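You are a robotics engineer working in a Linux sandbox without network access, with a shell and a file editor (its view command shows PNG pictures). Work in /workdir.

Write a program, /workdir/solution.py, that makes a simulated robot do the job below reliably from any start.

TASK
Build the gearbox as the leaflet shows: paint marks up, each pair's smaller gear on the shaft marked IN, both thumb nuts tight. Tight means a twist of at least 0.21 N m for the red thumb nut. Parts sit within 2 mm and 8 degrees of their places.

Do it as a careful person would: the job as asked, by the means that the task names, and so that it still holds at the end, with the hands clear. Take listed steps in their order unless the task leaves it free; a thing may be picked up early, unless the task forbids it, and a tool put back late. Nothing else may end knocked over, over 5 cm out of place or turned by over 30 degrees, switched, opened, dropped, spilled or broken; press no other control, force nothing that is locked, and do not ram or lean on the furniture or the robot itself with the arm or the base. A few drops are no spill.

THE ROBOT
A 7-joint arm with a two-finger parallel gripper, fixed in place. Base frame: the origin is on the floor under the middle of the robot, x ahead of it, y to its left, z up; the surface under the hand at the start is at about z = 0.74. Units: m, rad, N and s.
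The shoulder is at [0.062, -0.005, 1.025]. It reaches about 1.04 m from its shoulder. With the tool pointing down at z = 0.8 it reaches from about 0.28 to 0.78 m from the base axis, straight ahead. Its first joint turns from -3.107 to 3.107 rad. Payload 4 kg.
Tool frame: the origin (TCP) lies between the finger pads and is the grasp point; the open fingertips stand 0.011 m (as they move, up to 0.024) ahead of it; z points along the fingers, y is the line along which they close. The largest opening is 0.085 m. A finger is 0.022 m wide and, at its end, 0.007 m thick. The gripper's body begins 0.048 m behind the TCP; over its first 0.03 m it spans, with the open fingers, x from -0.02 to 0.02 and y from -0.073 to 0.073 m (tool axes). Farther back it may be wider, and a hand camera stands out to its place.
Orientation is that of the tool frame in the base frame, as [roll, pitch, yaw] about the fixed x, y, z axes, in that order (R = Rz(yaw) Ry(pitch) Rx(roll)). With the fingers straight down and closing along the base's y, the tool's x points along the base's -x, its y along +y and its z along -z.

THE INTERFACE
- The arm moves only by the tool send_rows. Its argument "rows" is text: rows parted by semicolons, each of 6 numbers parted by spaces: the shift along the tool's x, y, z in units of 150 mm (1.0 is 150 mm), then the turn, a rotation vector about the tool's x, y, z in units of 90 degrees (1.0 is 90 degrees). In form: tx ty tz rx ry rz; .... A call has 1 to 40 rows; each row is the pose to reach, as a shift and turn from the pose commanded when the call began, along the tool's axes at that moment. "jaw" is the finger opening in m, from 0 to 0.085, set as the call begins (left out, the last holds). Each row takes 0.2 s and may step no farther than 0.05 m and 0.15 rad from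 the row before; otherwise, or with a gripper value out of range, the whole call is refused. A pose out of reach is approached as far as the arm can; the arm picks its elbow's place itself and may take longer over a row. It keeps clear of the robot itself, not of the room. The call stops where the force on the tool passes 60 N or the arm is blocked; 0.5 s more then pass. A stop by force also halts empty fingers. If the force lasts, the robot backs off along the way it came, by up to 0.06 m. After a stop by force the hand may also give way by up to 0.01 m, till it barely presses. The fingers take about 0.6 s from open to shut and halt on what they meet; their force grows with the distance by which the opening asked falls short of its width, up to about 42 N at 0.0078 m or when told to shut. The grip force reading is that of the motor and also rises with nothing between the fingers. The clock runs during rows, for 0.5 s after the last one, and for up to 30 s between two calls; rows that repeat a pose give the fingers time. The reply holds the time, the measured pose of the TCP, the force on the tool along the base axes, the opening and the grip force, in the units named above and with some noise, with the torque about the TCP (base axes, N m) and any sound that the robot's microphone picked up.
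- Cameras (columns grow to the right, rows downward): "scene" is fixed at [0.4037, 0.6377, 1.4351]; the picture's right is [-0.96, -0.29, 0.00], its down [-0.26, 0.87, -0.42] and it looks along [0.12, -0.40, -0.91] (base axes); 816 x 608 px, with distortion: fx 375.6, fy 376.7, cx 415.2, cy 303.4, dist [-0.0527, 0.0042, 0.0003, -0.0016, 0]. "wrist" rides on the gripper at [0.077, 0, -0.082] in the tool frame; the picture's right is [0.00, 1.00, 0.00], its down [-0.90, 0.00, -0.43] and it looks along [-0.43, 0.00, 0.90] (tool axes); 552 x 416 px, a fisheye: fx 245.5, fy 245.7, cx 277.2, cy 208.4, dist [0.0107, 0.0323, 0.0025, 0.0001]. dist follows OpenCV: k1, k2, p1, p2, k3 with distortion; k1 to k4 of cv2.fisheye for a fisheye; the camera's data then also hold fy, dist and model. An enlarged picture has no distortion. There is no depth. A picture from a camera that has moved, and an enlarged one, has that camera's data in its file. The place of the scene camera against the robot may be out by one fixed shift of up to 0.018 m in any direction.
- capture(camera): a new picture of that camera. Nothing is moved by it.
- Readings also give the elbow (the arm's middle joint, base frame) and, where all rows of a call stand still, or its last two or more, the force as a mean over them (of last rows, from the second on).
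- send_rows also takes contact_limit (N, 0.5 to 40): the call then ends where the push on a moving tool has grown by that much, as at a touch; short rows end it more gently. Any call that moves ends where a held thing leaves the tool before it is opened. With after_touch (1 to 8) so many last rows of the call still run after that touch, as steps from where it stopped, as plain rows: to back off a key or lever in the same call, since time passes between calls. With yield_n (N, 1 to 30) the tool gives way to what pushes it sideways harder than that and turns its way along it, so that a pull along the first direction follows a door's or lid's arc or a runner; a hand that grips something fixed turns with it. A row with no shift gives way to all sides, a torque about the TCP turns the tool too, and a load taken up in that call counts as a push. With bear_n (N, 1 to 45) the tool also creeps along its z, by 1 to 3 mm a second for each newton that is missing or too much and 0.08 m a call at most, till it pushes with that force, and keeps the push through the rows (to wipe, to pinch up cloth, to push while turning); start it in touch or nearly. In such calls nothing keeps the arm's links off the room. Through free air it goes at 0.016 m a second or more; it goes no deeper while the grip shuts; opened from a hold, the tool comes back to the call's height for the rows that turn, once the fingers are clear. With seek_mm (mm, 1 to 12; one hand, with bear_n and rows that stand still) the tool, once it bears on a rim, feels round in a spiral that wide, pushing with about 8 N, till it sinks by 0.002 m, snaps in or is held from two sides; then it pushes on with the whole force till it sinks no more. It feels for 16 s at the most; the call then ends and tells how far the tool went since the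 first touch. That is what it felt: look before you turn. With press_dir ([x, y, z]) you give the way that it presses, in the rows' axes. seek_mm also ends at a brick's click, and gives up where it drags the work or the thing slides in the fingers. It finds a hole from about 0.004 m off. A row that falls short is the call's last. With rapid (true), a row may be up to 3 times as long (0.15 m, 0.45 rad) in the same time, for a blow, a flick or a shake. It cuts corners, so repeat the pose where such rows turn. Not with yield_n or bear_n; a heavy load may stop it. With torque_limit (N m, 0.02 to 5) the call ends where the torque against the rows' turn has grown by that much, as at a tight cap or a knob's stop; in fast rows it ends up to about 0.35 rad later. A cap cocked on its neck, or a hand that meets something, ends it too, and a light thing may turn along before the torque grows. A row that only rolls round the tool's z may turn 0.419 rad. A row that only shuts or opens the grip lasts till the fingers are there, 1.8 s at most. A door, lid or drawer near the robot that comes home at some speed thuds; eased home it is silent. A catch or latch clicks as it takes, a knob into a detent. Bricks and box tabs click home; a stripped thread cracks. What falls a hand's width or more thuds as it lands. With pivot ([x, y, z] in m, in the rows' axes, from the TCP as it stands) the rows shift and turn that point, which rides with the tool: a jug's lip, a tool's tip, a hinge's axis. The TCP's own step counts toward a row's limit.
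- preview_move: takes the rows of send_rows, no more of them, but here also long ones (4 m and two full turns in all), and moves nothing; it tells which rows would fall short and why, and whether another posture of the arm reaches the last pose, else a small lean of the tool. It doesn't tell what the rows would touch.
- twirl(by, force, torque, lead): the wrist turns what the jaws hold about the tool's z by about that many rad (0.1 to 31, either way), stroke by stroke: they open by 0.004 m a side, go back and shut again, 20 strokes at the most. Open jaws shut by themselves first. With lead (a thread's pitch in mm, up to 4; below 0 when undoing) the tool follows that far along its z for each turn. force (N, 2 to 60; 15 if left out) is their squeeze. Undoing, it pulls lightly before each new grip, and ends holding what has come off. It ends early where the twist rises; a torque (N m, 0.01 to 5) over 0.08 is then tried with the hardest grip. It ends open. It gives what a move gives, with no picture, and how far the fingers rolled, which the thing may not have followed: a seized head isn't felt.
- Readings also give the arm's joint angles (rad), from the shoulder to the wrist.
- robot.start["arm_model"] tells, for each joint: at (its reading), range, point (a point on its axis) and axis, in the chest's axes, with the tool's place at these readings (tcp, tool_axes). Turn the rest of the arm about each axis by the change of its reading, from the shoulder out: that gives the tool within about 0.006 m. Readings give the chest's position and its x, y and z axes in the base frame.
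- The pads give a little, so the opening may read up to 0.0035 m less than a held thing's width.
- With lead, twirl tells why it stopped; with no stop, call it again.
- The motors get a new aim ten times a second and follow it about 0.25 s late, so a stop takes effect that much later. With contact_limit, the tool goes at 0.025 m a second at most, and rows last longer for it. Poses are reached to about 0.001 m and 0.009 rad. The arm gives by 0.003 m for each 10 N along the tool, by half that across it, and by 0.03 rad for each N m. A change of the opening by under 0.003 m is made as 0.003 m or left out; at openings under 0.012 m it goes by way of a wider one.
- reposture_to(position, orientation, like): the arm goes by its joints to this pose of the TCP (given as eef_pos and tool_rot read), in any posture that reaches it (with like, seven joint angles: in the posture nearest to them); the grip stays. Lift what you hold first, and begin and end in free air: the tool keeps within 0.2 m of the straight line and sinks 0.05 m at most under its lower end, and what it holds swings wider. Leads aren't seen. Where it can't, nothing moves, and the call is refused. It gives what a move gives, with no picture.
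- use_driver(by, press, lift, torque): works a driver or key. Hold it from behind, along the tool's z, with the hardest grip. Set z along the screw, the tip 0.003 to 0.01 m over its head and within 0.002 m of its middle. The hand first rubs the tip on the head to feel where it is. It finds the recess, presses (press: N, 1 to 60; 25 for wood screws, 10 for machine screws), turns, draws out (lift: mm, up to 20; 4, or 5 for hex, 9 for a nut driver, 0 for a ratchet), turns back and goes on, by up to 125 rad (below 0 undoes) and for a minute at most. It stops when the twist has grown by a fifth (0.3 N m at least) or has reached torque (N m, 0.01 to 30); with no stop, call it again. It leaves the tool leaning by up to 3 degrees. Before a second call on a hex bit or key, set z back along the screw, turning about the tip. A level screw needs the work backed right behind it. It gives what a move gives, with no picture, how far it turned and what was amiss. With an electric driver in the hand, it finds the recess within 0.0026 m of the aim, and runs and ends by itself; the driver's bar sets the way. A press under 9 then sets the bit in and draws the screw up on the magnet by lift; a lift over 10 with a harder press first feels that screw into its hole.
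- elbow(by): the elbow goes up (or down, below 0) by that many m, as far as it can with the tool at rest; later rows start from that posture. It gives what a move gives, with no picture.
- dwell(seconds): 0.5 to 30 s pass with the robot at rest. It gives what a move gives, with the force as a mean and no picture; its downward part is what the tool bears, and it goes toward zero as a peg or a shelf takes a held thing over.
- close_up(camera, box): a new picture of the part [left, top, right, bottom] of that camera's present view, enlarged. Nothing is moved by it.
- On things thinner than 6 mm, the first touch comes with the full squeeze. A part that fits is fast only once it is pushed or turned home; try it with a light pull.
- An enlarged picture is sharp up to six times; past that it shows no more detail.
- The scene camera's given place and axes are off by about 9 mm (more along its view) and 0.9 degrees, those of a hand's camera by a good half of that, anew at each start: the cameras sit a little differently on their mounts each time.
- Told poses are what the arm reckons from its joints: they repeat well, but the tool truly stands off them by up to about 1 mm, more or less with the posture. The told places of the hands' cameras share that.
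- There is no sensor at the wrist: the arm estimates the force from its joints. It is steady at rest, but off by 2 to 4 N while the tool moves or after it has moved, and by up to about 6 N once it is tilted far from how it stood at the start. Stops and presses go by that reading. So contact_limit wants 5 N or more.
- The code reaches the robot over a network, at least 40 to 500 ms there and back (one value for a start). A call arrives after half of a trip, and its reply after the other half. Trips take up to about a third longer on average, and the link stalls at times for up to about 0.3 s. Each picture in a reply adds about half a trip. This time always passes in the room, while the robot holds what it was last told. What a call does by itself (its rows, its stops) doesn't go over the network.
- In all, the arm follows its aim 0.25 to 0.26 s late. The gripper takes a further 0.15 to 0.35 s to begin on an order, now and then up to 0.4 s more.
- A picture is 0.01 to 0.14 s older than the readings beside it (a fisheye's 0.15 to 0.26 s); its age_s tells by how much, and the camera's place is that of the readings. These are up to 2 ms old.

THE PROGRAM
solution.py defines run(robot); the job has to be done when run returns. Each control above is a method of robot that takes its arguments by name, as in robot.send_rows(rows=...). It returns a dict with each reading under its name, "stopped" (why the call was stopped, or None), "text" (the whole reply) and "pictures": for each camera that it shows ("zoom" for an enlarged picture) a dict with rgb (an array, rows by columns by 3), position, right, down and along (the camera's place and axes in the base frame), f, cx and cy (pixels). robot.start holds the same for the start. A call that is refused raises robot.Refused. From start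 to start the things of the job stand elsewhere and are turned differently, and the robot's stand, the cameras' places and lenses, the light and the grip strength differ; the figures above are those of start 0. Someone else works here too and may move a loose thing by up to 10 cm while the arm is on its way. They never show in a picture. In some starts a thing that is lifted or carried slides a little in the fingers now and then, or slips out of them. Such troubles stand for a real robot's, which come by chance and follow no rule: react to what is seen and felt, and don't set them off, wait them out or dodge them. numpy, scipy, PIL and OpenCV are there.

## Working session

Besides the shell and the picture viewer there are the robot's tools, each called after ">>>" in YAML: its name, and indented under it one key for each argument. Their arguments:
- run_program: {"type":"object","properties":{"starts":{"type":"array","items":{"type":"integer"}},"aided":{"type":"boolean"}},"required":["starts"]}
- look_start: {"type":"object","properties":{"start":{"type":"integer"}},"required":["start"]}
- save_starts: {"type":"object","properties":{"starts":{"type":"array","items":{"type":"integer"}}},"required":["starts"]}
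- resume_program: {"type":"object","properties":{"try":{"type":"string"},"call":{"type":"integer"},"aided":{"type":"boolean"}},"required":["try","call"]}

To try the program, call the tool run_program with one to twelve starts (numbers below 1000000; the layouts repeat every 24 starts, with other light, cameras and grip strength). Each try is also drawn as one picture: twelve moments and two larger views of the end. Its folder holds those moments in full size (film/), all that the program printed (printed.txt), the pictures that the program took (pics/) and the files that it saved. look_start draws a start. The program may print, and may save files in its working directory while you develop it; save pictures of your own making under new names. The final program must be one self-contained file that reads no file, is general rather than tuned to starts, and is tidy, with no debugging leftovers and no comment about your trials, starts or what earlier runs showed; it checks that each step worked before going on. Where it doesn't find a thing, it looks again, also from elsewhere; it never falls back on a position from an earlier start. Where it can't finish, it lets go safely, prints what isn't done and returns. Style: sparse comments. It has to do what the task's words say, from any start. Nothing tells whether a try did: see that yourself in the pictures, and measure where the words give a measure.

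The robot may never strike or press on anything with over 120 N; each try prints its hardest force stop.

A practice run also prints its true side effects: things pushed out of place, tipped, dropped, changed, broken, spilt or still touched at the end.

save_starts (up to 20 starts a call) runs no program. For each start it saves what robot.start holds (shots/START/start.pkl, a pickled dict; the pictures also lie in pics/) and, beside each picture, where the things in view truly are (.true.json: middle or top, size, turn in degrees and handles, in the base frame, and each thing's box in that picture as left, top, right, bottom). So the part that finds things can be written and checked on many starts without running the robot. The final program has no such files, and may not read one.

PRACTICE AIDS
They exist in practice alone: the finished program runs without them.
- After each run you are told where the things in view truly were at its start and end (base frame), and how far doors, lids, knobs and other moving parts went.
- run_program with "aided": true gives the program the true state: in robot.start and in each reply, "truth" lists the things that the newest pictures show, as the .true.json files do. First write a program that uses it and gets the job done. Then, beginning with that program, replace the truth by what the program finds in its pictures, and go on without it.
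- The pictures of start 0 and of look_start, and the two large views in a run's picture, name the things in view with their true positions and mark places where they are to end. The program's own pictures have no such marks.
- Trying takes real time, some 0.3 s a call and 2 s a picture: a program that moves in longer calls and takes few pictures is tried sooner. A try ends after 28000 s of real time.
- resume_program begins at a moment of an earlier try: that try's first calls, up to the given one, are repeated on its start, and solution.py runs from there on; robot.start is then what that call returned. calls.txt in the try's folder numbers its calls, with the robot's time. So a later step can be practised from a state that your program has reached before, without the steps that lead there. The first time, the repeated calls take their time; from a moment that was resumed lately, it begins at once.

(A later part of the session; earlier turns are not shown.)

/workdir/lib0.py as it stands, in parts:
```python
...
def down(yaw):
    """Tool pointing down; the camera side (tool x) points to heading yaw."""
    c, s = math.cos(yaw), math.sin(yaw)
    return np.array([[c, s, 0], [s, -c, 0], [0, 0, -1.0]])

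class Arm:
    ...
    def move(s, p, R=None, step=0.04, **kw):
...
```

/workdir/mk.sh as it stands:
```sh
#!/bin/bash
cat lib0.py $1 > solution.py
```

```bash
cd /workdir; cat > mont.py <<'E'
import sys,cv2,numpy as np
out=sys.argv[1]; n=int(sys.argv[2]); w=int(sys.argv[3]); fs=sys.argv[4:]
ims=[]
for f in fs:
    im=cv2.imread(f); h=int(im.shape[0]*w/im.shape[1]); im=cv2.resize(im,(w,h),interpolation=cv2.INTER_CUBIC if w>im.shape[1] else cv2.INTER_AREA)
    cv2.putText(im,f.split('/')[-1][:-4],(4,14),0,0.5,(255,0,255),1); ims.append(im)
H=max(i.shape[0] for i in ims)
ims=[np.pad(i,((0,H-i.shape[0]),(0,0),(0,0))) for i in ims]
while len(ims)%n: ims.append(np.zeros_like(ims[0]))
cv2.imwrite(out,np.vstack([np.hstack(ims[i:i+n]) for i in range(0,len(ims),n)]))
E
P=runs/003_start1/pics; python3 mont.py tmp/m.png 2 816 $P/001_zoom.png $P/003_wrist.png $P/006_wrist.png $P/007_zoom.png
```

```text
(no output)
```

View /workdir/tmp/m.png

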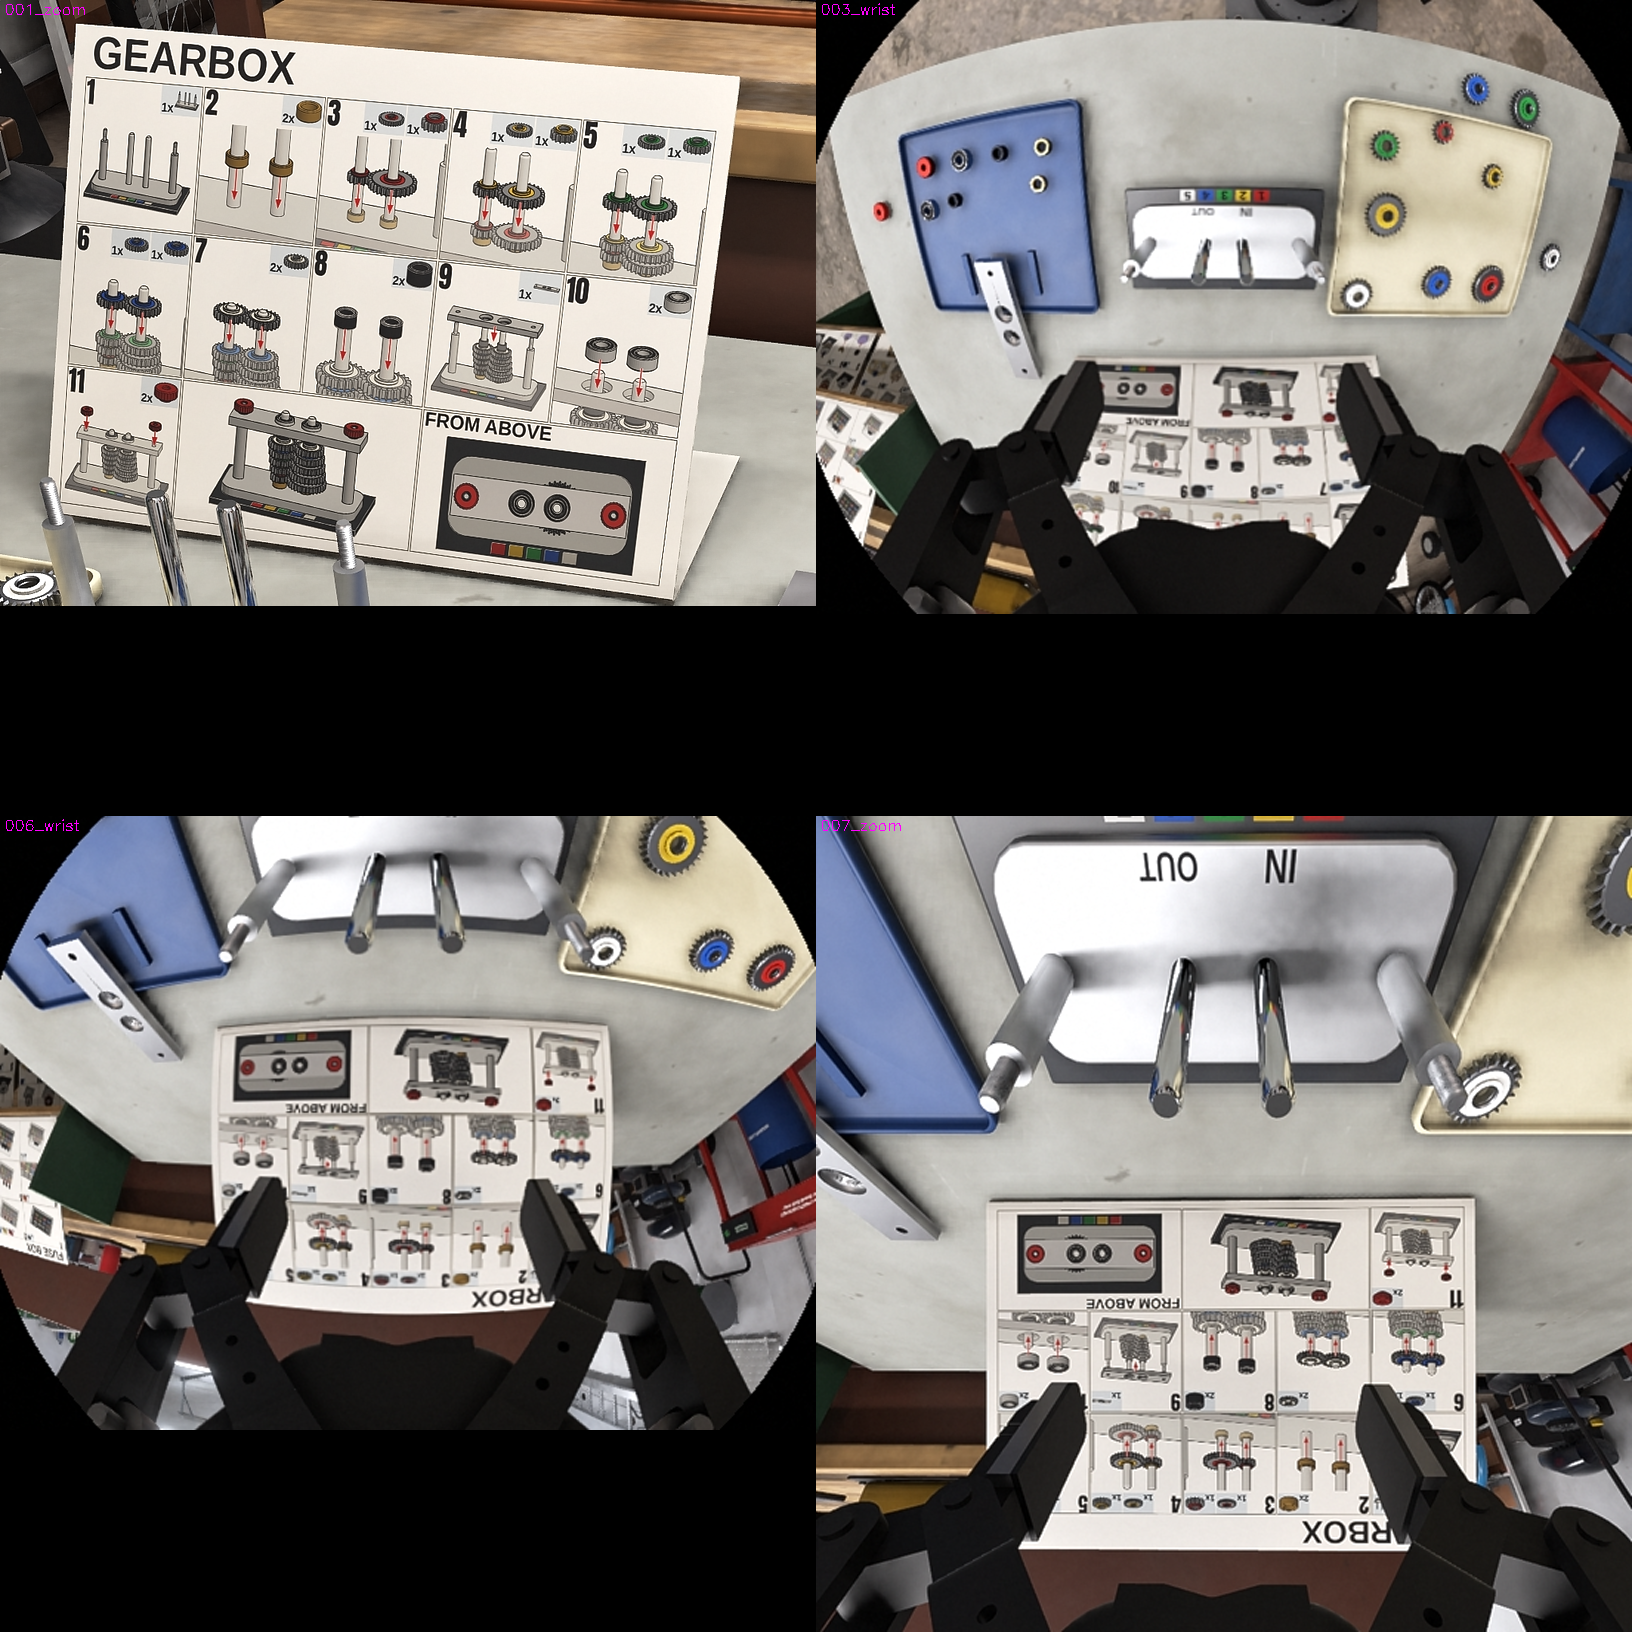

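```bash
cd /workdir; cat >> lib0.py <<'E'

def cam_R(pic):
    return np.array([pic['right'], pic['down'], pic['along']], float).T

def project(pic, P):
    q = (np.atleast_2d(P) - pic['position']) @ cam_R(pic)
    if pic.get('model') == 'fisheye':
        r = np.hypot(q[:, 0], q[:, 1]); th = np.arctan2(r, q[:, 2]); k = pic['dist']
        d = th * (1 + k[0] * th**2 + k[1] * th**4 + k[2] * th**6 + k[3] * th**8) / np.maximum(r, 1e-12)
        return np.c_[pic['cx'] + pic['f'] * d * q[:, 0], pic['cy'] + pic['fy'] * d * q[:, 1]]
    return np.c_[pic['cx'] + pic['f'] * q[:, 0] / q[:, 2], pic['cy'] + pic['f'] * q[:, 1] / q[:, 2]]

def zoom_at(robot, pic, P, half):
    u, v = project(pic, P)[0]
    return robot.close_up(camera='wrist', box=[int(u - half), int(v - half), int(u + half), int(v + half)])['pictures']['zoom']
E
cat > e1.py <<'E'
def run(robot):
    a = Arm(robot)
    T = robot.start['truth']
    g = [t for t in T if 'end plate' in t['name']][0]
    c = np.array(g['centre']); yaw = math.radians(g['yaw'])
    u = np.array([math.cos(yaw), math.sin(yaw), 0]); v = np.array([-u[1], u[0], 0])
    R = down(yaw - math.pi/2)
    Z = np.array([0,0,1.])
    for box in ([275,135,360,200],[350,135,435,200],[272,165,357,230],[350,165,435,230],[272,195,357,260],[350,195,435,260],[265,220,375,310]):
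        robot.close_up(camera='scene', box=box)
    a.move(c + 0.2*Z, R)
    for name in ['small red', 'large red', 'white', 'small yellow', 'bronze', 'black', 'bearing plate']:
        t = [t for t in T if name in t['name']][0]
        P = np.array(t['centre'])
        a.move(P*[1,1,0] + 0.95*Z)
        r = a.move(P + 0.05*Z - (0.05*v if 'plate' in name else 0))
        print(name, r['eef_pos'], r['joint angles'], r['stopped'])
        pic = robot.capture(camera='wrist')['pictures']['wrist']
        zoom_at(robot, pic, P, 46 if 'plate' not in name else 70)
        a.move(a.p*[1,1,0] + 0.95*Z)
    for P in ([0.74,-0.06,0.75],[0.78,-0.09,0.75]):
        P = np.array(P)
        r = a.move(P + 0.05*Z)
        pic = robot.capture(camera='wrist')['pictures']['wrist']
        zoom_at(robot, pic, P, 70)
    a.move(a.p*[1,1,0] + 0.95*Z)
    a.move(c*[1,1,0] + 0.95*Z)
    a.move(c*[1,1,0] + 0.91*Z)
    pic = robot.capture(camera='wrist')['pictures']['wrist']
    zoom_at(robot, pic, c*[1,1,0] + 0.86*Z, 60)
    zoom_at(robot, pic, c*[1,1,0] + 0.86*Z+0.08*u, 46)
    zoom_at(robot, pic, c*[1,1,0] + 0.76*Z, 70)
E
./mk.sh e1.py
```

```text
(no output)
```

>>> run_program:
  starts: [1]
  aided: true

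```text
start 1: the program crashed; ended at 47 s after 42 calls; force stops 0; side effects: none; picture: runs/004_start1/film.png
truly, at the start (base frame, m): gearbox end plate middle [0.569, 0.261, 0.806], turned -45.0 degrees; bronze bush middle [0.633, 0.032, 0.748], turned -45.0 degrees; bronze bush middle [0.67, 0.055, 0.748], turned -112.0 degrees; small red marked gear middle [0.291, 0.337, 0.75], turned 131.0 degrees; large red marked gear middle [0.341, 0.553, 0.75], turned -45.0 degrees; small yellow marked gear middle [0.262, 0.426, 0.75], turned 9.0 degrees; large yellow marked gear middle [0.41, 0.368, 0.75], turned -45.0 degrees; small green marked gear middle [0.361, 0.304, 0.75], turned -45.0 degrees; large green marked gear middle [0.163, 0.39, 0.746], turned -98.0 degrees; small blue marked gear middle [0.217, 0.326, 0.746], turned -25.0 degrees; large blue marked gear middle [0.404, 0.489, 0.75], turned -45.0 degrees; white marked gear middle [0.225, 0.603, 0.746], turned -148.0 degrees; white marked gear middle [0.499, 0.424, 0.75], turned 148.0 degrees; black spacer middle [0.675, -0.01, 0.75], turned -45.0 degrees; black spacer middle [0.769, -0.033, 0.75], turned -45.0 degrees; bearing plate middle [0.855, 0.128, 0.758], turned 44.0 degrees
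truly, at the end (base frame, m): gearbox end plate middle [0.569, 0.261, 0.806], turned -45.0 degrees; bronze bush middle [0.633, 0.032, 0.748], turned -45.0 degrees; bronze bush middle [0.67, 0.055, 0.748], turned -112.0 degrees; large red marked gear middle [0.341, 0.553, 0.75], turned -45.0 degrees; small yellow marked gear middle [0.262, 0.426, 0.75], turned 9.0 degrees; large yellow marked gear middle [0.41, 0.368, 0.75], turned -45.0 degrees; small green marked gear middle [0.361, 0.304, 0.75], turned -45.0 degrees; large green marked gear middle [0.163, 0.39, 0.746], turned -98.0 degrees; small blue marked gear middle [0.217, 0.326, 0.746], turned -25.0 degrees; large blue marked gear middle [0.404, 0.489, 0.75], turned -45.0 degrees; white marked gear middle [0.225, 0.603, 0.746], turned -148.0 degrees; white marked gear middle [0.499, 0.424, 0.75], turned 148.0 degrees; black spacer middle [0.675, -0.01, 0.75], turned -45.0 degrees; black spacer middle [0.769, -0.033, 0.75], turned -45.0 degrees; bearing plate middle [0.855, 0.128, 0.758], turned 44.0 degrees; small ball bearing middle [0.718, -0.053, 0.75], turned -45.0 degrees
small red [0.2915, 0.3365, 0.7996] [0.422, 0.785, -0.829, 1.941, 0.813, 0.799, 2.21] None
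large red [0.3413, 0.5526, 0.8] [0.777, 1.112, -0.803, 1.091, 0.759, 1.218, 2.402] None
white [0.2248, 0.6033, 0.7966] [0.993, 1.121, -0.784, 1.068, 0.745, 1.216, 2.213] None
small yellow [0.2618, 0.4261, 0.7994] [0.634, 0.878, -0.826, 1.721, 0.791, 0.918, 2.136] None
bronze [0.6186, 0.0468, 0.7981] [-0.471, 1.48, -1.656, 1.377, 1.501, 1.67, 3.012] None
black [0.6191, 0.0456, 0.7998] [-0.471, 1.477, -1.658, 1.374, 1.497, 1.672, 3.009] None
bearing plate [0.5902, 0.0177, 0.8068] [-0.565, 1.478, -1.693, 1.497, 1.491, 1.695, 2.976] None
Traceback (most recent call last):
  File "solution.py", line 64, in run
    zoom_at(robot, pic, P, 46 if 'plate' not in name else 70)
    ~~~~~~~^^^^^^^^^^^^^^^^^^^^^^^^^^^^^^^^^^^^^^^^^^^^^^^^^^
  File "solution.py", line 45, in zoom_at
    return robot.close_up(camera='wrist', box=[int(u - half), int(v - half), int(u + half), int(v + half)])['pictures']['zoom']
           ~~~~~~~~~~~~~~^^^^^^^^^^^^^^^^^^^^^^^^^^^^^^^^^^^^^^^^^^^^^^^^^^^^^^^^^^^^^^^^^^^^^^^^^^^^^^^^^^
Refused: 463 is not a number from 0 to 416
```

View /workdir/tmp/m.png

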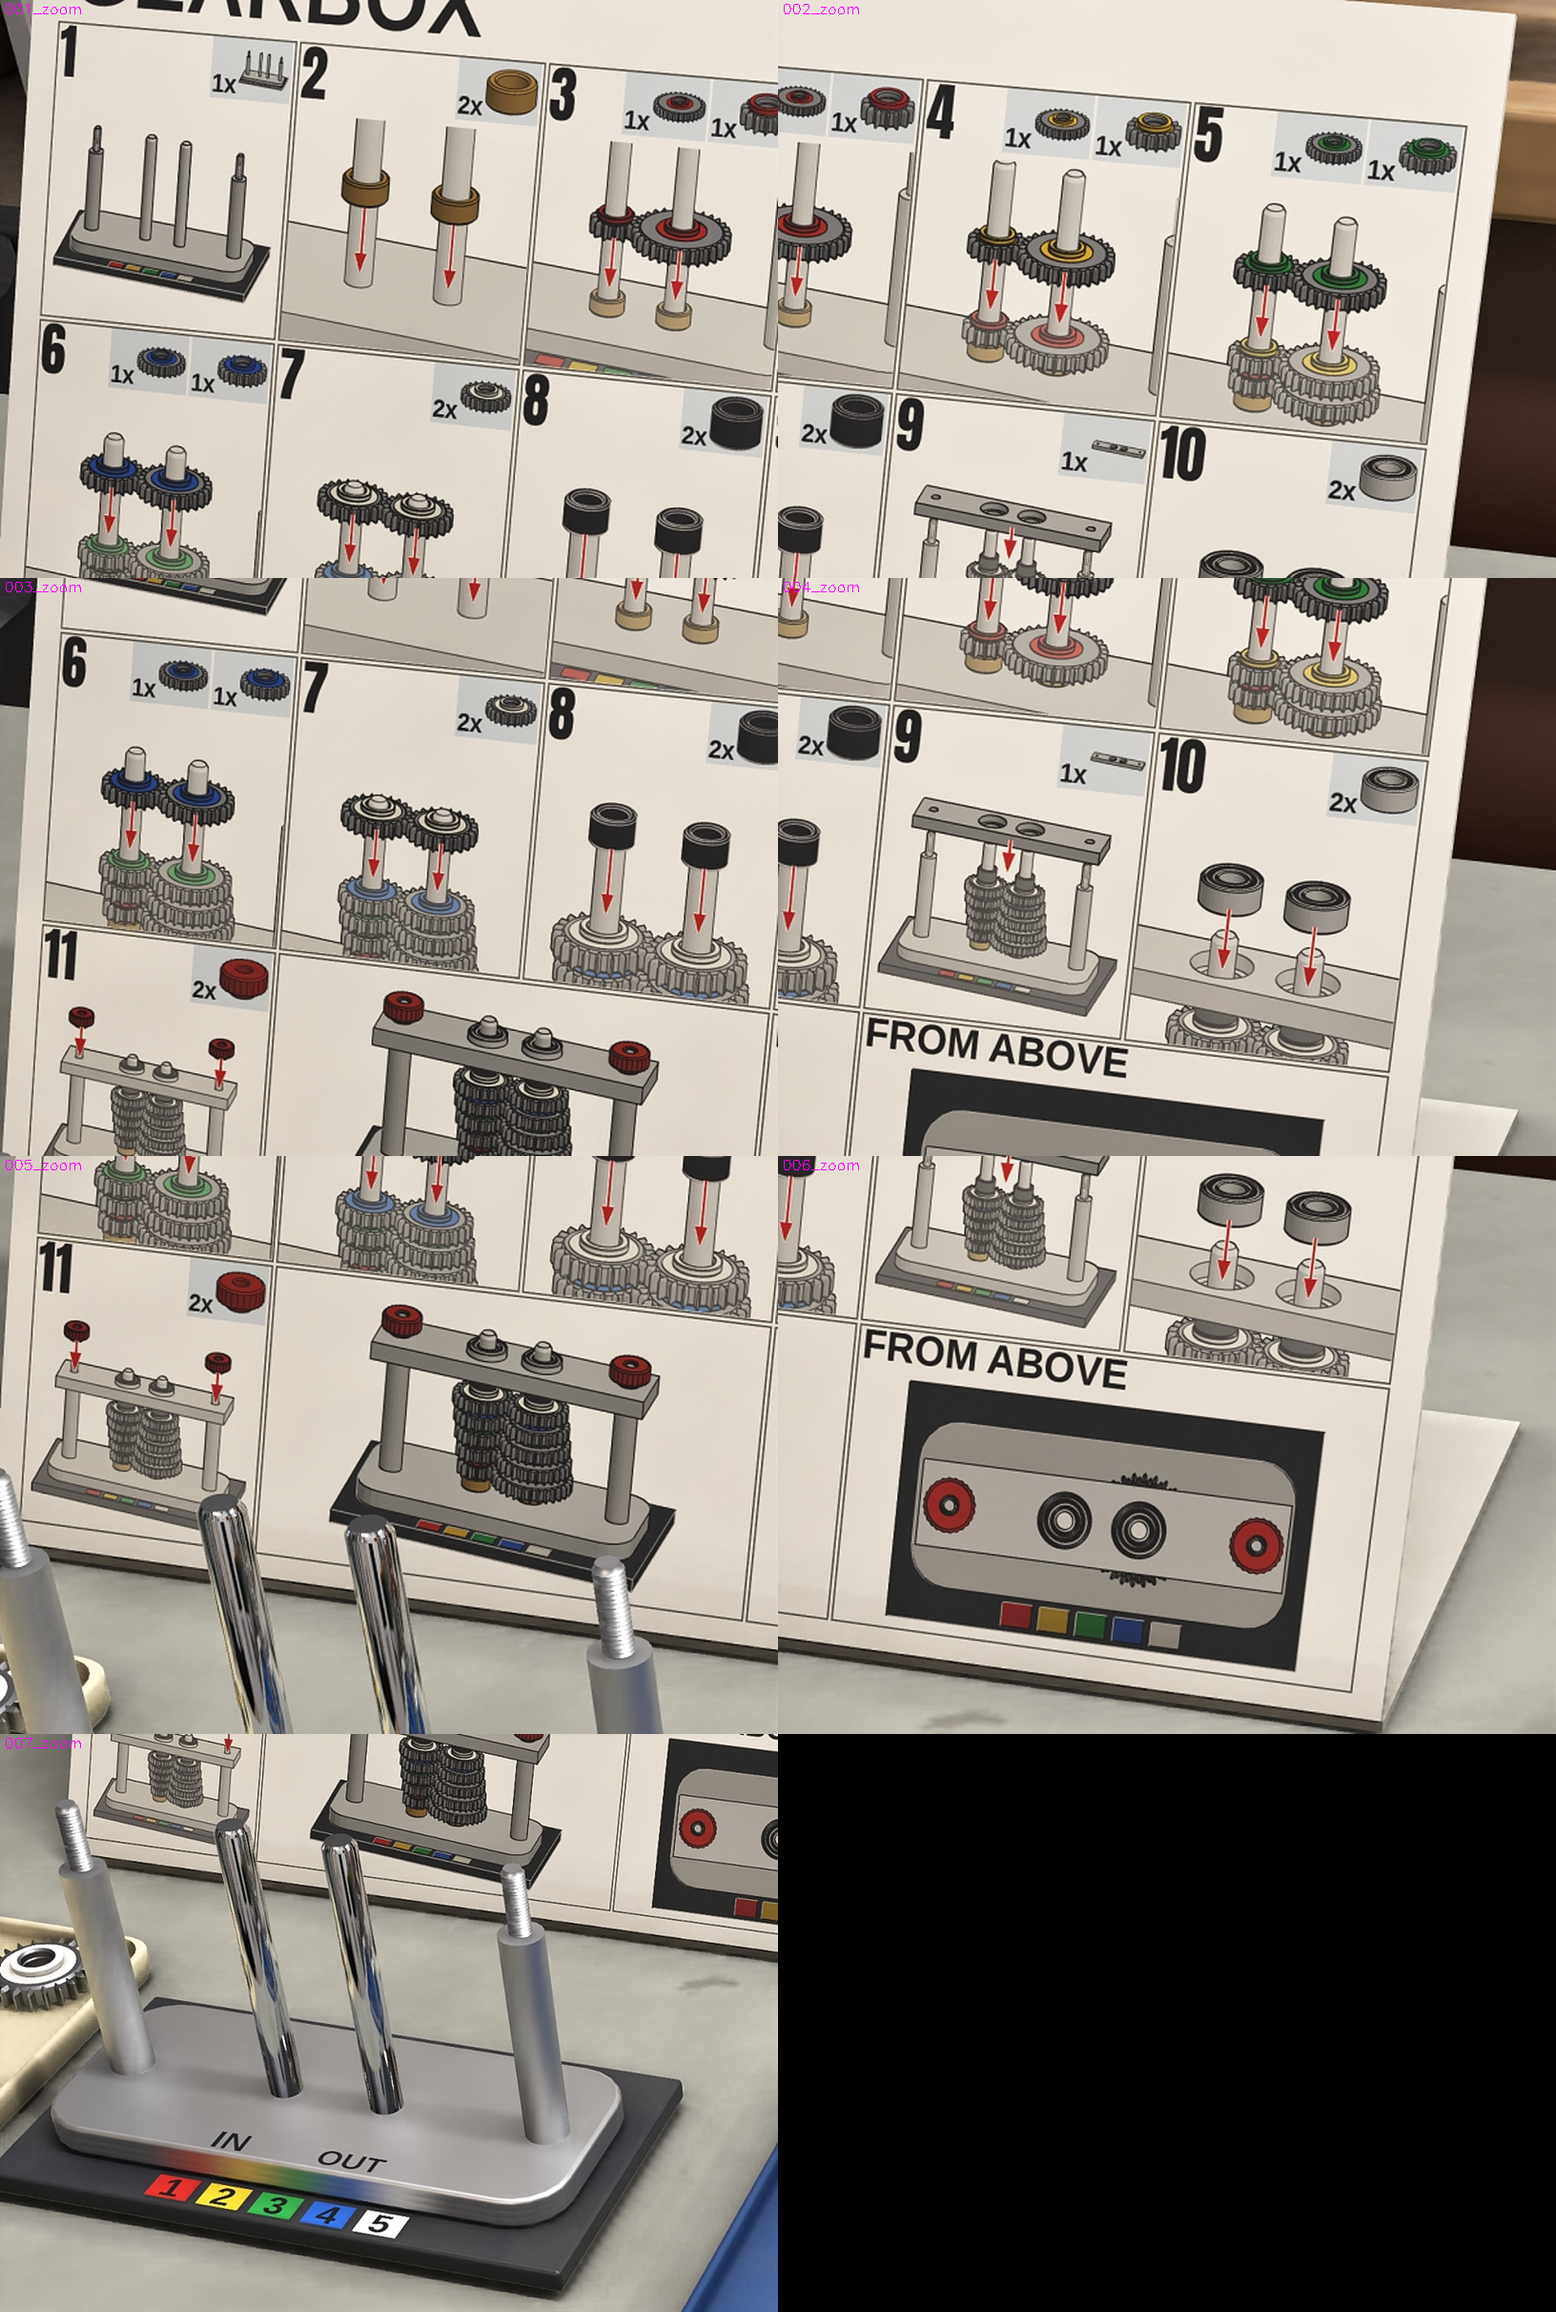

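```bash
cd /workdir; P=runs/004_start1/pics; python3 mont.py tmp/m.png 3 552 $P/012_wrist.png $P/013_zoom.png $P/020_zoom.png $P/026_zoom.png $P/032_zoom.png $P/038_zoom.png $P/044_zoom.png $P/043_wrist.png $P/025_wrist.png; cat $P/013_zoom.json
```

```text
{"position": [0.237, 0.2823, 0.8823], "right": [-0.7083, 0.7059, -0.0007], "down": [0.6383, 0.6409, 0.4265], "along": [0.3016, 0.3016, -0.9045], "f": 1421.5, "cx": 276.9, "cy": 150.5, "age_s": 0.223}
```

View /workdir/tmp/m.png

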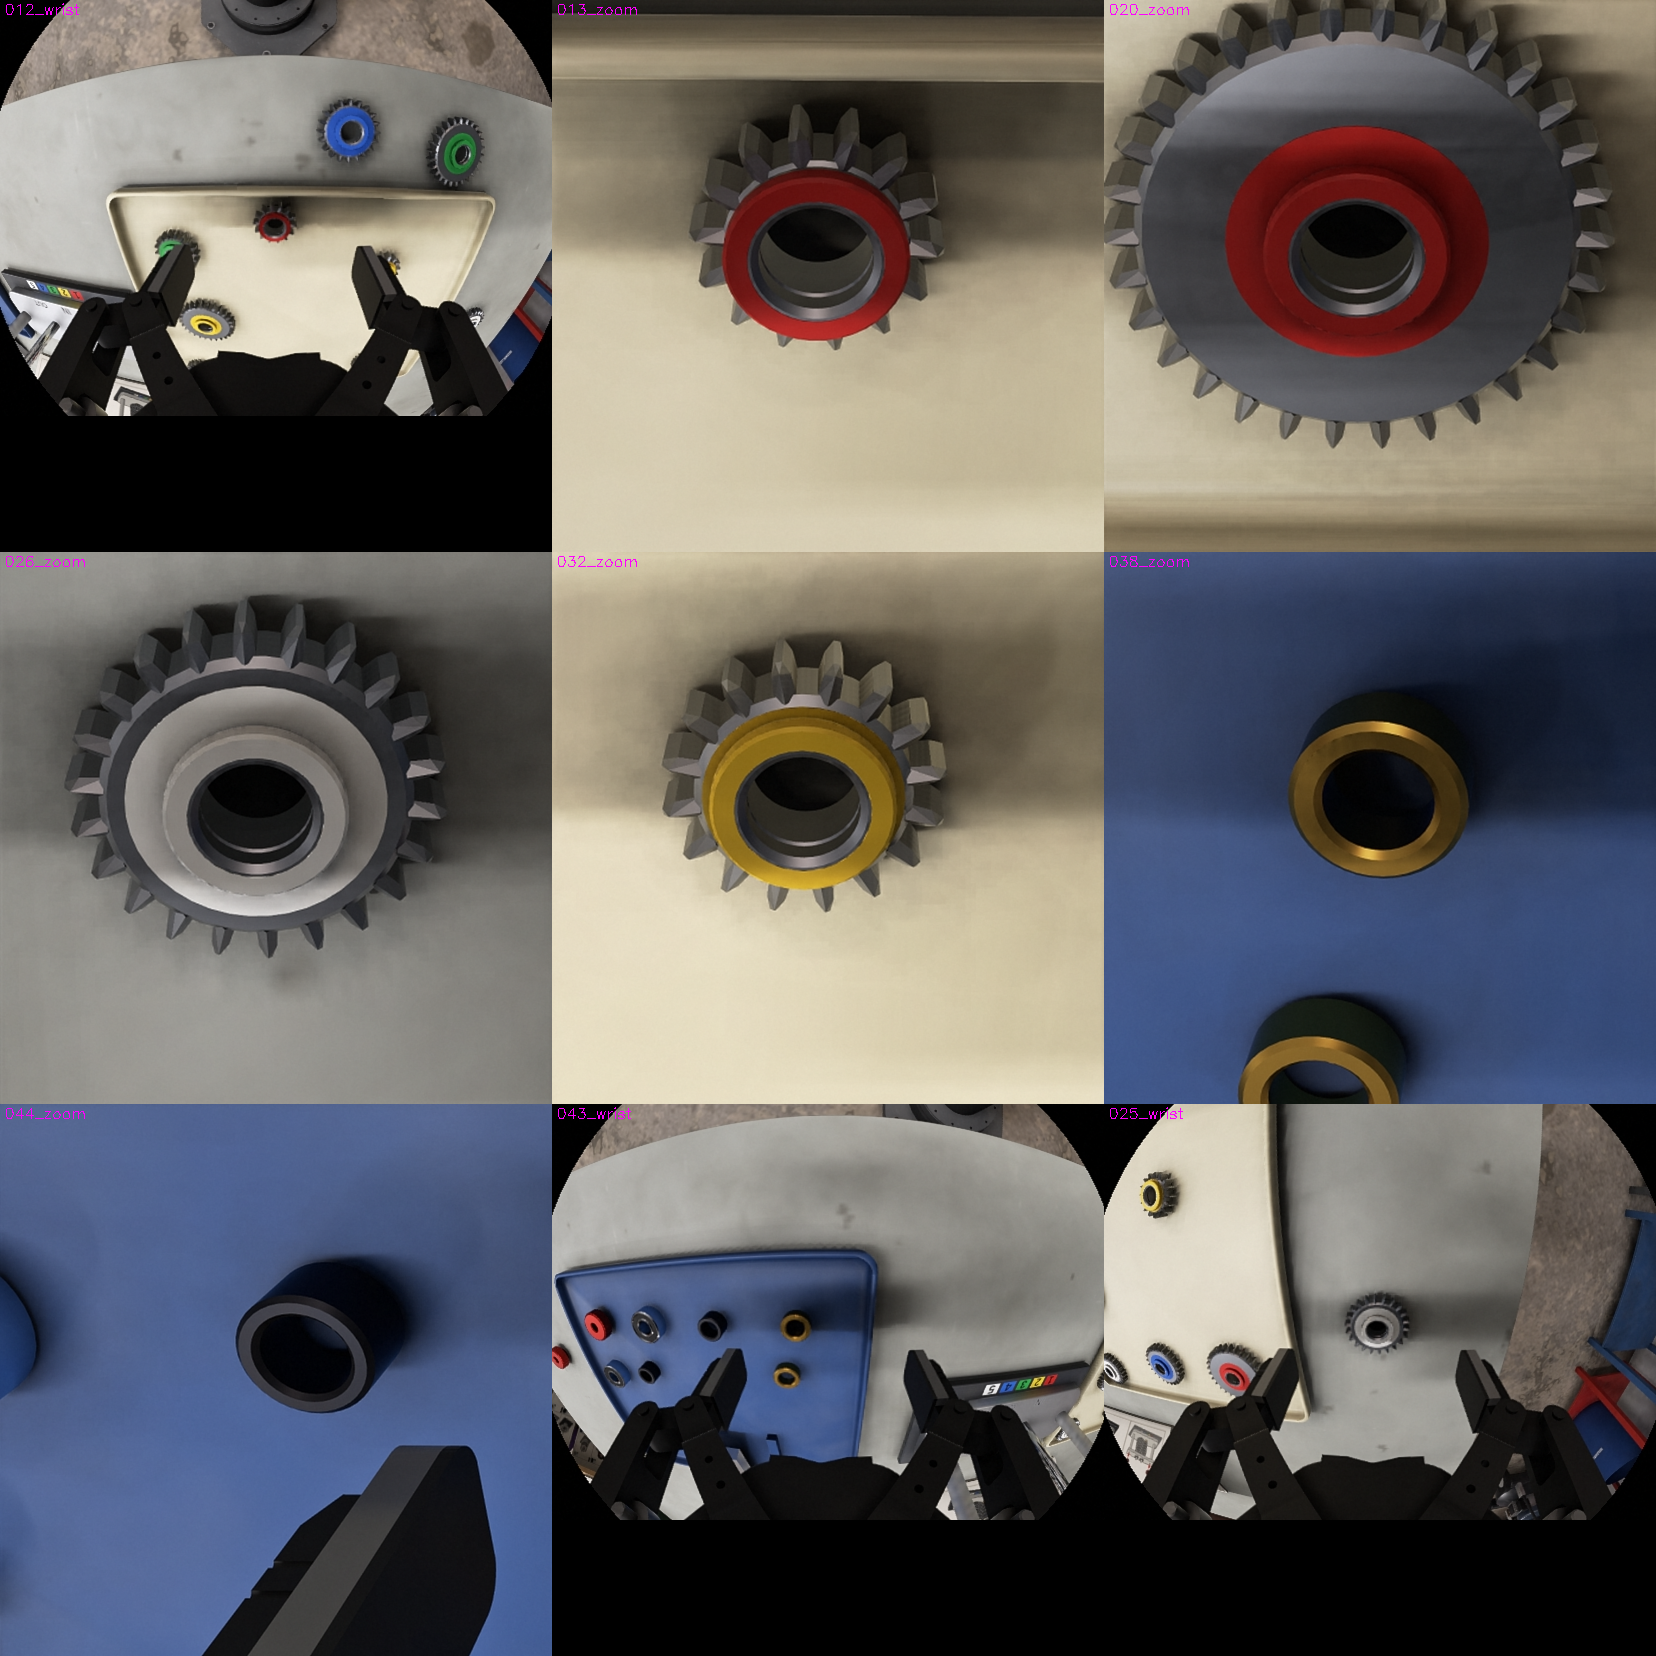

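```bash
cd /workdir; python3 - <<'E'
import json,pickle,numpy as np,collections
allT={}
for s in range(24):
    T={}
    for c in ('scene','wrist'):
        for t in json.load(open(f'/workdir/shots/{s}/pics/000_{c}.true.json'))['things']:
            T[(t['name'],tuple(t['centre']))]=t
    allT[s]=list(T.values())
names=collections.Counter((t['name'],t['tilt'],tuple(t['size']),tuple(t['foot_top_z'])) for T in allT.values() for t in T)
for k,v in sorted(names.items()): print(k,v)
for s,T in allT.items():
    g=[t for t in T if 'end plate' in t['name']][0]
    p=[t for t in T if 'bearing plate' in t['name']][0]
    r=[np.hypot(t['centre'][0]-.06,t['centre'][1]) for t in T if 'plate' not in t['name']]
    L=[t for t in T if 'plate' not in t['name']]
    gap=min(np.hypot(*(np.array(a['centre'])-b['centre'])[:2])-a['size'][0]/2-b['size'][0]/2 for a in L for b in L if a is not b)
    print(s,'g',g['centre'][:2],g['yaw'],'plate',p['centre'],p['yaw'],'r %.3f'%np.hypot(p['centre'][0]-.06,p['centre'][1]),'rmin %.3f rmax %.3f gap %.3f'%(min(r),max(r),gap))
E
```

```text
('bearing plate', 0, (0.196, 0.044, 0.012), (0.752, 0.764)) 11
('bearing plate', 1, (0.196, 0.044, 0.012), (0.752, 0.767)) 1
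('bearing plate', 2, (0.196, 0.044, 0.012), (0.752, 0.767)) 1
('bearing plate', 4, (0.196, 0.044, 0.012), (0.752, 0.768)) 1
('bearing plate', 5, (0.196, 0.044, 0.012), (0.744, 0.774)) 1
('bearing plate', 6, (0.196, 0.044, 0.012), (0.74, 0.774)) 2
('bearing plate', 6, (0.196, 0.044, 0.012), (0.744, 0.775)) 1
('bearing plate', 6, (0.196, 0.044, 0.012), (0.744, 0.776)) 1
('bearing plate', 7, (0.196, 0.044, 0.012), (0.74, 0.776)) 2
('bearing plate', 8, (0.196, 0.044, 0.012), (0.74, 0.779)) 1
('bearing plate', 9, (0.196, 0.044, 0.012), (0.74, 0.78)) 1
('bearing plate', 21, (0.196, 0.044, 0.012), (0.74, 0.769)) 1
('black spacer', 0, (0.019, 0.019, 0.012), (0.74, 0.752)) 3
('black spacer', 0, (0.019, 0.019, 0.012), (0.744, 0.756)) 45
('bronze bush', 0, (0.02, 0.02, 0.009), (0.74, 0.749)) 1
('bronze bush', 0, (0.02, 0.02, 0.009), (0.744, 0.753)) 46
('gearbox end plate', 0, (0.22, 0.12, 0.132), (0.74, 0.872)) 24
('large blue marked gear', 0, (0.046, 0.046, 0.012), (0.74, 0.752)) 9
('large blue marked gear', 0, (0.046, 0.046, 0.012), (0.744, 0.756)) 15
('large green marked gear', 0, (0.05, 0.05, 0.012), (0.74, 0.752)) 7
('large green marked gear', 0, (0.05, 0.05, 0.012), (0.744, 0.756)) 17
('large red marked gear', 0, (0.057, 0.057, 0.012), (0.74, 0.752)) 11
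('large red marked gear', 0, (0.057, 0.057, 0.012), (0.744, 0.756)) 13
('large yellow marked gear', 0, (0.053, 0.053, 0.012), (0.744, 0.756)) 24
('small ball bearing', 0, (0.028, 0.028, 0.012), (0.744, 0.756)) 1
('small blue marked gear', 0, (0.039, 0.039, 0.012), (0.74, 0.752)) 9
('small blue marked gear', 0, (0.039, 0.039, 0.012), (0.744, 0.756)) 15
('small green marked gear', 0, (0.035, 0.035, 0.012), (0.744, 0.756)) 24
('small red marked gear', 0, (0.028, 0.028, 0.012), (0.74, 0.752)) 13
('small red marked gear', 0, (0.028, 0.028, 0.012), (0.744, 0.756)) 11
('small yellow marked gear', 0, (0.032, 0.032, 0.012), (0.74, 0.752)) 16
('small yellow marked gear', 0, (0.032, 0.032, 0.012), (0.744, 0.756)) 8
('white marked gear', 0, (0.043, 0.042, 0.012), (0.74, 0.752)) 15
('white marked gear', 0, (0.043, 0.042, 0.012), (0.744, 0.756)) 33
0 g [0.544, 0.297] -50.0 plate [0.776, 0.13, 0.758] -44.0 r 0.728 rmin 0.366 rmax 0.723 gap 0.025
1 g [0.569, 0.261] -45.0 plate [0.855, 0.128, 0.758] 44.0 r 0.805 rmin 0.362 rmax 0.710 gap 0.024
2 g [0.483, 0.301] -47.0 plate [0.749, 0.169, 0.755] -44.0 r 0.709 rmin 0.381 rmax 0.710 gap 0.023
3 g [0.555, 0.369] -50.0 plate [0.771, 0.184, 0.758] -45.0 r 0.734 rmin 0.467 rmax 0.788 gap 0.029
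4 g [0.613, 0.303] -47.0 plate [0.841, 0.113, 0.758] -45.0 r 0.789 rmin 0.398 rmax 0.754 gap 0.026
5 g [0.597, 0.352] -52.0 plate [0.806, 0.149, 0.758] -45.0 r 0.761 rmin 0.420 rmax 0.851 gap 0.034
6 g [0.527, 0.342] -59.0 plate [0.752, 0.215, 0.76] -136.0 r 0.725 rmin 0.396 rmax 0.824 gap 0.034
7 g [0.469, 0.289] -36.0 plate [0.73, 0.151, 0.76] -145.0 r 0.687 rmin 0.354 rmax 0.677 gap 0.021
8 g [0.519, 0.325] -51.0 plate [0.773, 0.177, 0.76] 56.0 r 0.735 rmin 0.365 rmax 0.658 gap 0.022
9 g [0.628, 0.244] -47.0 plate [0.841, 0.042, 0.758] -45.0 r 0.782 rmin 0.349 rmax 0.901 gap 0.023
10 g [0.476, 0.358] -38.0 plate [0.7, 0.184, 0.758] -45.0 r 0.666 rmin 0.442 rmax 0.764 gap 0.031
11 g [0.551, 0.302] -48.0 plate [0.803, 0.183, 0.758] -127.0 r 0.765 rmin 0.432 rmax 0.721 gap 0.027
12 g [0.652, 0.324] -57.0 plate [0.893, 0.153, 0.759] -136.0 r 0.847 rmin 0.453 rmax 0.716 gap 0.018
13 g [0.546, 0.289] -47.0 plate [0.771, 0.113, 0.758] -45.0 r 0.720 rmin 0.357 rmax 0.722 gap 0.034
14 g [0.578, 0.264] -41.0 plate [0.855, 0.108, 0.76] -100.0 r 0.802 rmin 0.349 rmax 0.714 gap 0.022
15 g [0.621, 0.367] -52.0 plate [0.857, 0.216, 0.76] -37.0 r 0.826 rmin 0.467 rmax 0.836 gap 0.022
16 g [0.563, 0.375] -56.0 plate [0.771, 0.184, 0.758] -45.0 r 0.734 rmin 0.488 rmax 0.775 gap 0.024
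17 g [0.556, 0.37] -43.0 plate [0.838, 0.231, 0.757] -122.0 r 0.812 rmin 0.444 rmax 0.786 gap 0.028
18 g [0.598, 0.346] -33.0 plate [0.836, 0.159, 0.759] 149.0 r 0.792 rmin 0.457 rmax 0.760 gap 0.027
19 g [0.498, 0.305] -39.0 plate [0.7, 0.113, 0.758] -45.0 r 0.650 rmin 0.335 rmax 0.692 gap 0.026
20 g [0.589, 0.329] -44.0 plate [0.806, 0.149, 0.758] -45.0 r 0.761 rmin 0.434 rmax 0.747 gap 0.016
21 g [0.605, 0.269] -55.0 plate [0.806, 0.078, 0.758] -45.0 r 0.750 rmin 0.399 rmax 0.740 gap 0.035
22 g [0.647, 0.236] -49.0 plate [0.861, 0.065, 0.759] -82.0 r 0.804 rmin 0.348 rmax 0.777 gap 0.032
23 g [0.625, 0.224] -38.0 plate [0.899, 0.1, 0.757] 31.0 r 0.845 rmin 0.349 rmax 0.731 gap 0.034
```

```bash
cd /workdir; cat > lib0.py <<'E'
import numpy as np, cv2, math, pickle
from scipy.spatial.transform import Rotation as Rot
Z = np.array([0, 0, 1.0])
def down(h, lean=0.0):
    c, s = math.cos(h), math.sin(h)
    return np.array([[c, s, 0], [s, -c, 0], [0, 0, -1.0]]) @ Rot.from_rotvec([0, lean, 0]).as_matrix()

class Arm:
    def __init__(s, robot):
        s.r = robot; s.log = []
        s.note(robot.start)
        s.pic = robot.start['pictures']['wrist']
    def note(s, r):
        s.last = r
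        if 'eef_pos' in r:
            s.p = np.array(r['eef_pos'], float)
            s.R = Rot.from_euler('xyz', r['tool_rot']).as_matrix()
            s.q = np.array(r['joint angles'])
        return r
    def rows(s, poses):
        out = []
        for p, R in poses:
            t = s.R.T @ (p - s.p) / 0.15
            w = Rot.from_matrix(s.R.T @ R).as_rotvec() / (math.pi / 2)
            out.append(' '.join('%.5f' % v for v in (*t, *w)))
        return '; '.join(out)
    def move(s, p, R=None, step=0.04, **kw):
        p = np.array(p, float); R = s.R if R is None else R
        w = Rot.from_matrix(s.R.T @ R).as_rotvec()
        n = max(1, int(np.ceil(max(np.linalg.norm(p - s.p) / step, np.linalg.norm(w) / 0.14))))
        poses = [(s.p + (p - s.p) * i / n, s.R @ Rot.from_rotvec(w * i / n).as_matrix()) for i in range(1, n + 1)]
        for i in range(0, n, 40):
            s.note(s.r.send_rows(rows=s.rows(poses[i:i + 40]), **kw))
        print('move', np.round(p, 4), 'err', np.round((s.p - p) * 1000, 1), np.round(Rot.from_matrix(R.T @ s.R).as_rotvec() * 1000, 1), s.q, s.last['stopped'], s.last['contact_force'], s.last['time'])
        return s.last
    def keep(s, tag, r, key):
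        s.note(r)
        pic = dict(r['pictures'][key]); pic.update(tag=tag, p=s.p, R=s.R, q=s.q, opening=r.get('opening'), truth=r.get('truth'))
        s.log.append(pic)
        return pic
    def cap(s, tag):
        return s.keep(tag, s.r.capture(camera='wrist'), 'wrist')
    def zoom(s, tag, P, half):
        q = (np.array(P) - s.p) @ s.R - [0.077, 0, -0.082]
        q = np.array([[0, 1, 0], [-0.9034, 0, -0.4288], [-0.4288, 0, 0.9034]]) @ q
        r = math.hypot(q[0], q[1]); th = math.atan2(r, q[2]); d = th * (1 + .0107 * th**2 + .0323 * th**4) / r
        u, v = 277.2 + 245.5 * d * q[0], 208.4 + 245.5 * d * q[1]
        u = np.clip(u, half, 552 - half); v = np.clip(v, half, 416 - half)
        return s.keep(tag, s.r.close_up(camera='wrist', box=[int(u - half), int(v - half), int(u + half), int(v + half)]), 'zoom')
    def save(s):
        pickle.dump(s.log, open('log.pkl', 'wb'))
E
cat > e1.py <<'E'
def run(robot):
    a = Arm(robot)
    try: go(a, robot)
    finally: a.save()
def go(a, robot):
    T = robot.start['truth']
    g = [t for t in T if 'end plate' in t['name']][0]
    c = np.array(g['centre'])*[1,1,0]; yaw = math.radians(g['yaw'])
    u = np.array([math.cos(yaw), math.sin(yaw), 0]); v = np.array([-u[1], u[0], 0])
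    a.move(c + 0.97*Z, down(yaw+math.pi))
    a.move(c + 0.92*Z)
    for k in range(7):
        h = yaw + math.pi - k*math.pi/4
        a.move(c + 0.92*Z, down(h))
        a.move(c + 0.92*Z, down(h))
        a.cap(f'g{k}')
        a.zoom(f'g{k}top', c+0.86*Z, 60)
        a.zoom(f'g{k}all', c+0.78*Z, 150)
        a.zoom(f'g{k}sq', c+0.75*Z-0.05*v, 60)
    a.move(c + 0.92*Z, down(yaw))
    for x in (-0.08, 0.08):
        for h in (yaw, yaw+math.pi/2):
            a.move(c + x*u + 0.92*Z, down(h))
            a.move(c + x*u + 0.92*Z, down(h))
            a.zoom(f'stud{x}', c+x*u+0.86*Z, 46)
    a.move(c + 0.95*Z, down(yaw+math.pi/2))
    for P, lean in (([0.718,-0.053,0.75], 0.1), ([0.75,-0.09,0.75], 0.2), ([0.855,0.128,0.758], 0.5)):
        P = np.array(P)
        h = math.atan2(P[1], P[0]-0.06)
        a.move(P*[1,1,0] + 0.93*Z, down(h, lean+0.3))
        a.cap('far')
        a.move(P + 0.06*Z, down(h, lean))
        a.move(P + 0.06*Z, down(h, lean))
        a.cap('far')
        a.zoom('farz', P, 70 if lean < 0.4 else 170)
        a.zoom('farz', P, 46)
        a.move(P*[1,1,0] + 0.9*Z, down(h, lean+0.3))
    P = c - 0.13*v
    a.move(P + 0.92*Z, down(yaw))
    for w in (0.085, 0.06, 0.04, 0.02, 0.0):
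        a.move(P + 0.78*Z, down(yaw), jaw=w)
        a.move(P + 0.772*Z, down(yaw))
        a.zoom(f'fing{w}', a.p - 0.02*Z, 140)
        r = a.move(P + 0.745*Z, down(yaw), step=0.001, contact_limit=5)
        print(r['text'])
        r = a.note(robot.dwell(seconds=0.5))
        print('TOUCH', w, r['opening'], r['eef_pos'], r['contact_force'])
    a.move(P + 0.85*Z, down(yaw))
E
./mk.sh e1.py
```

```text
(no output)
```

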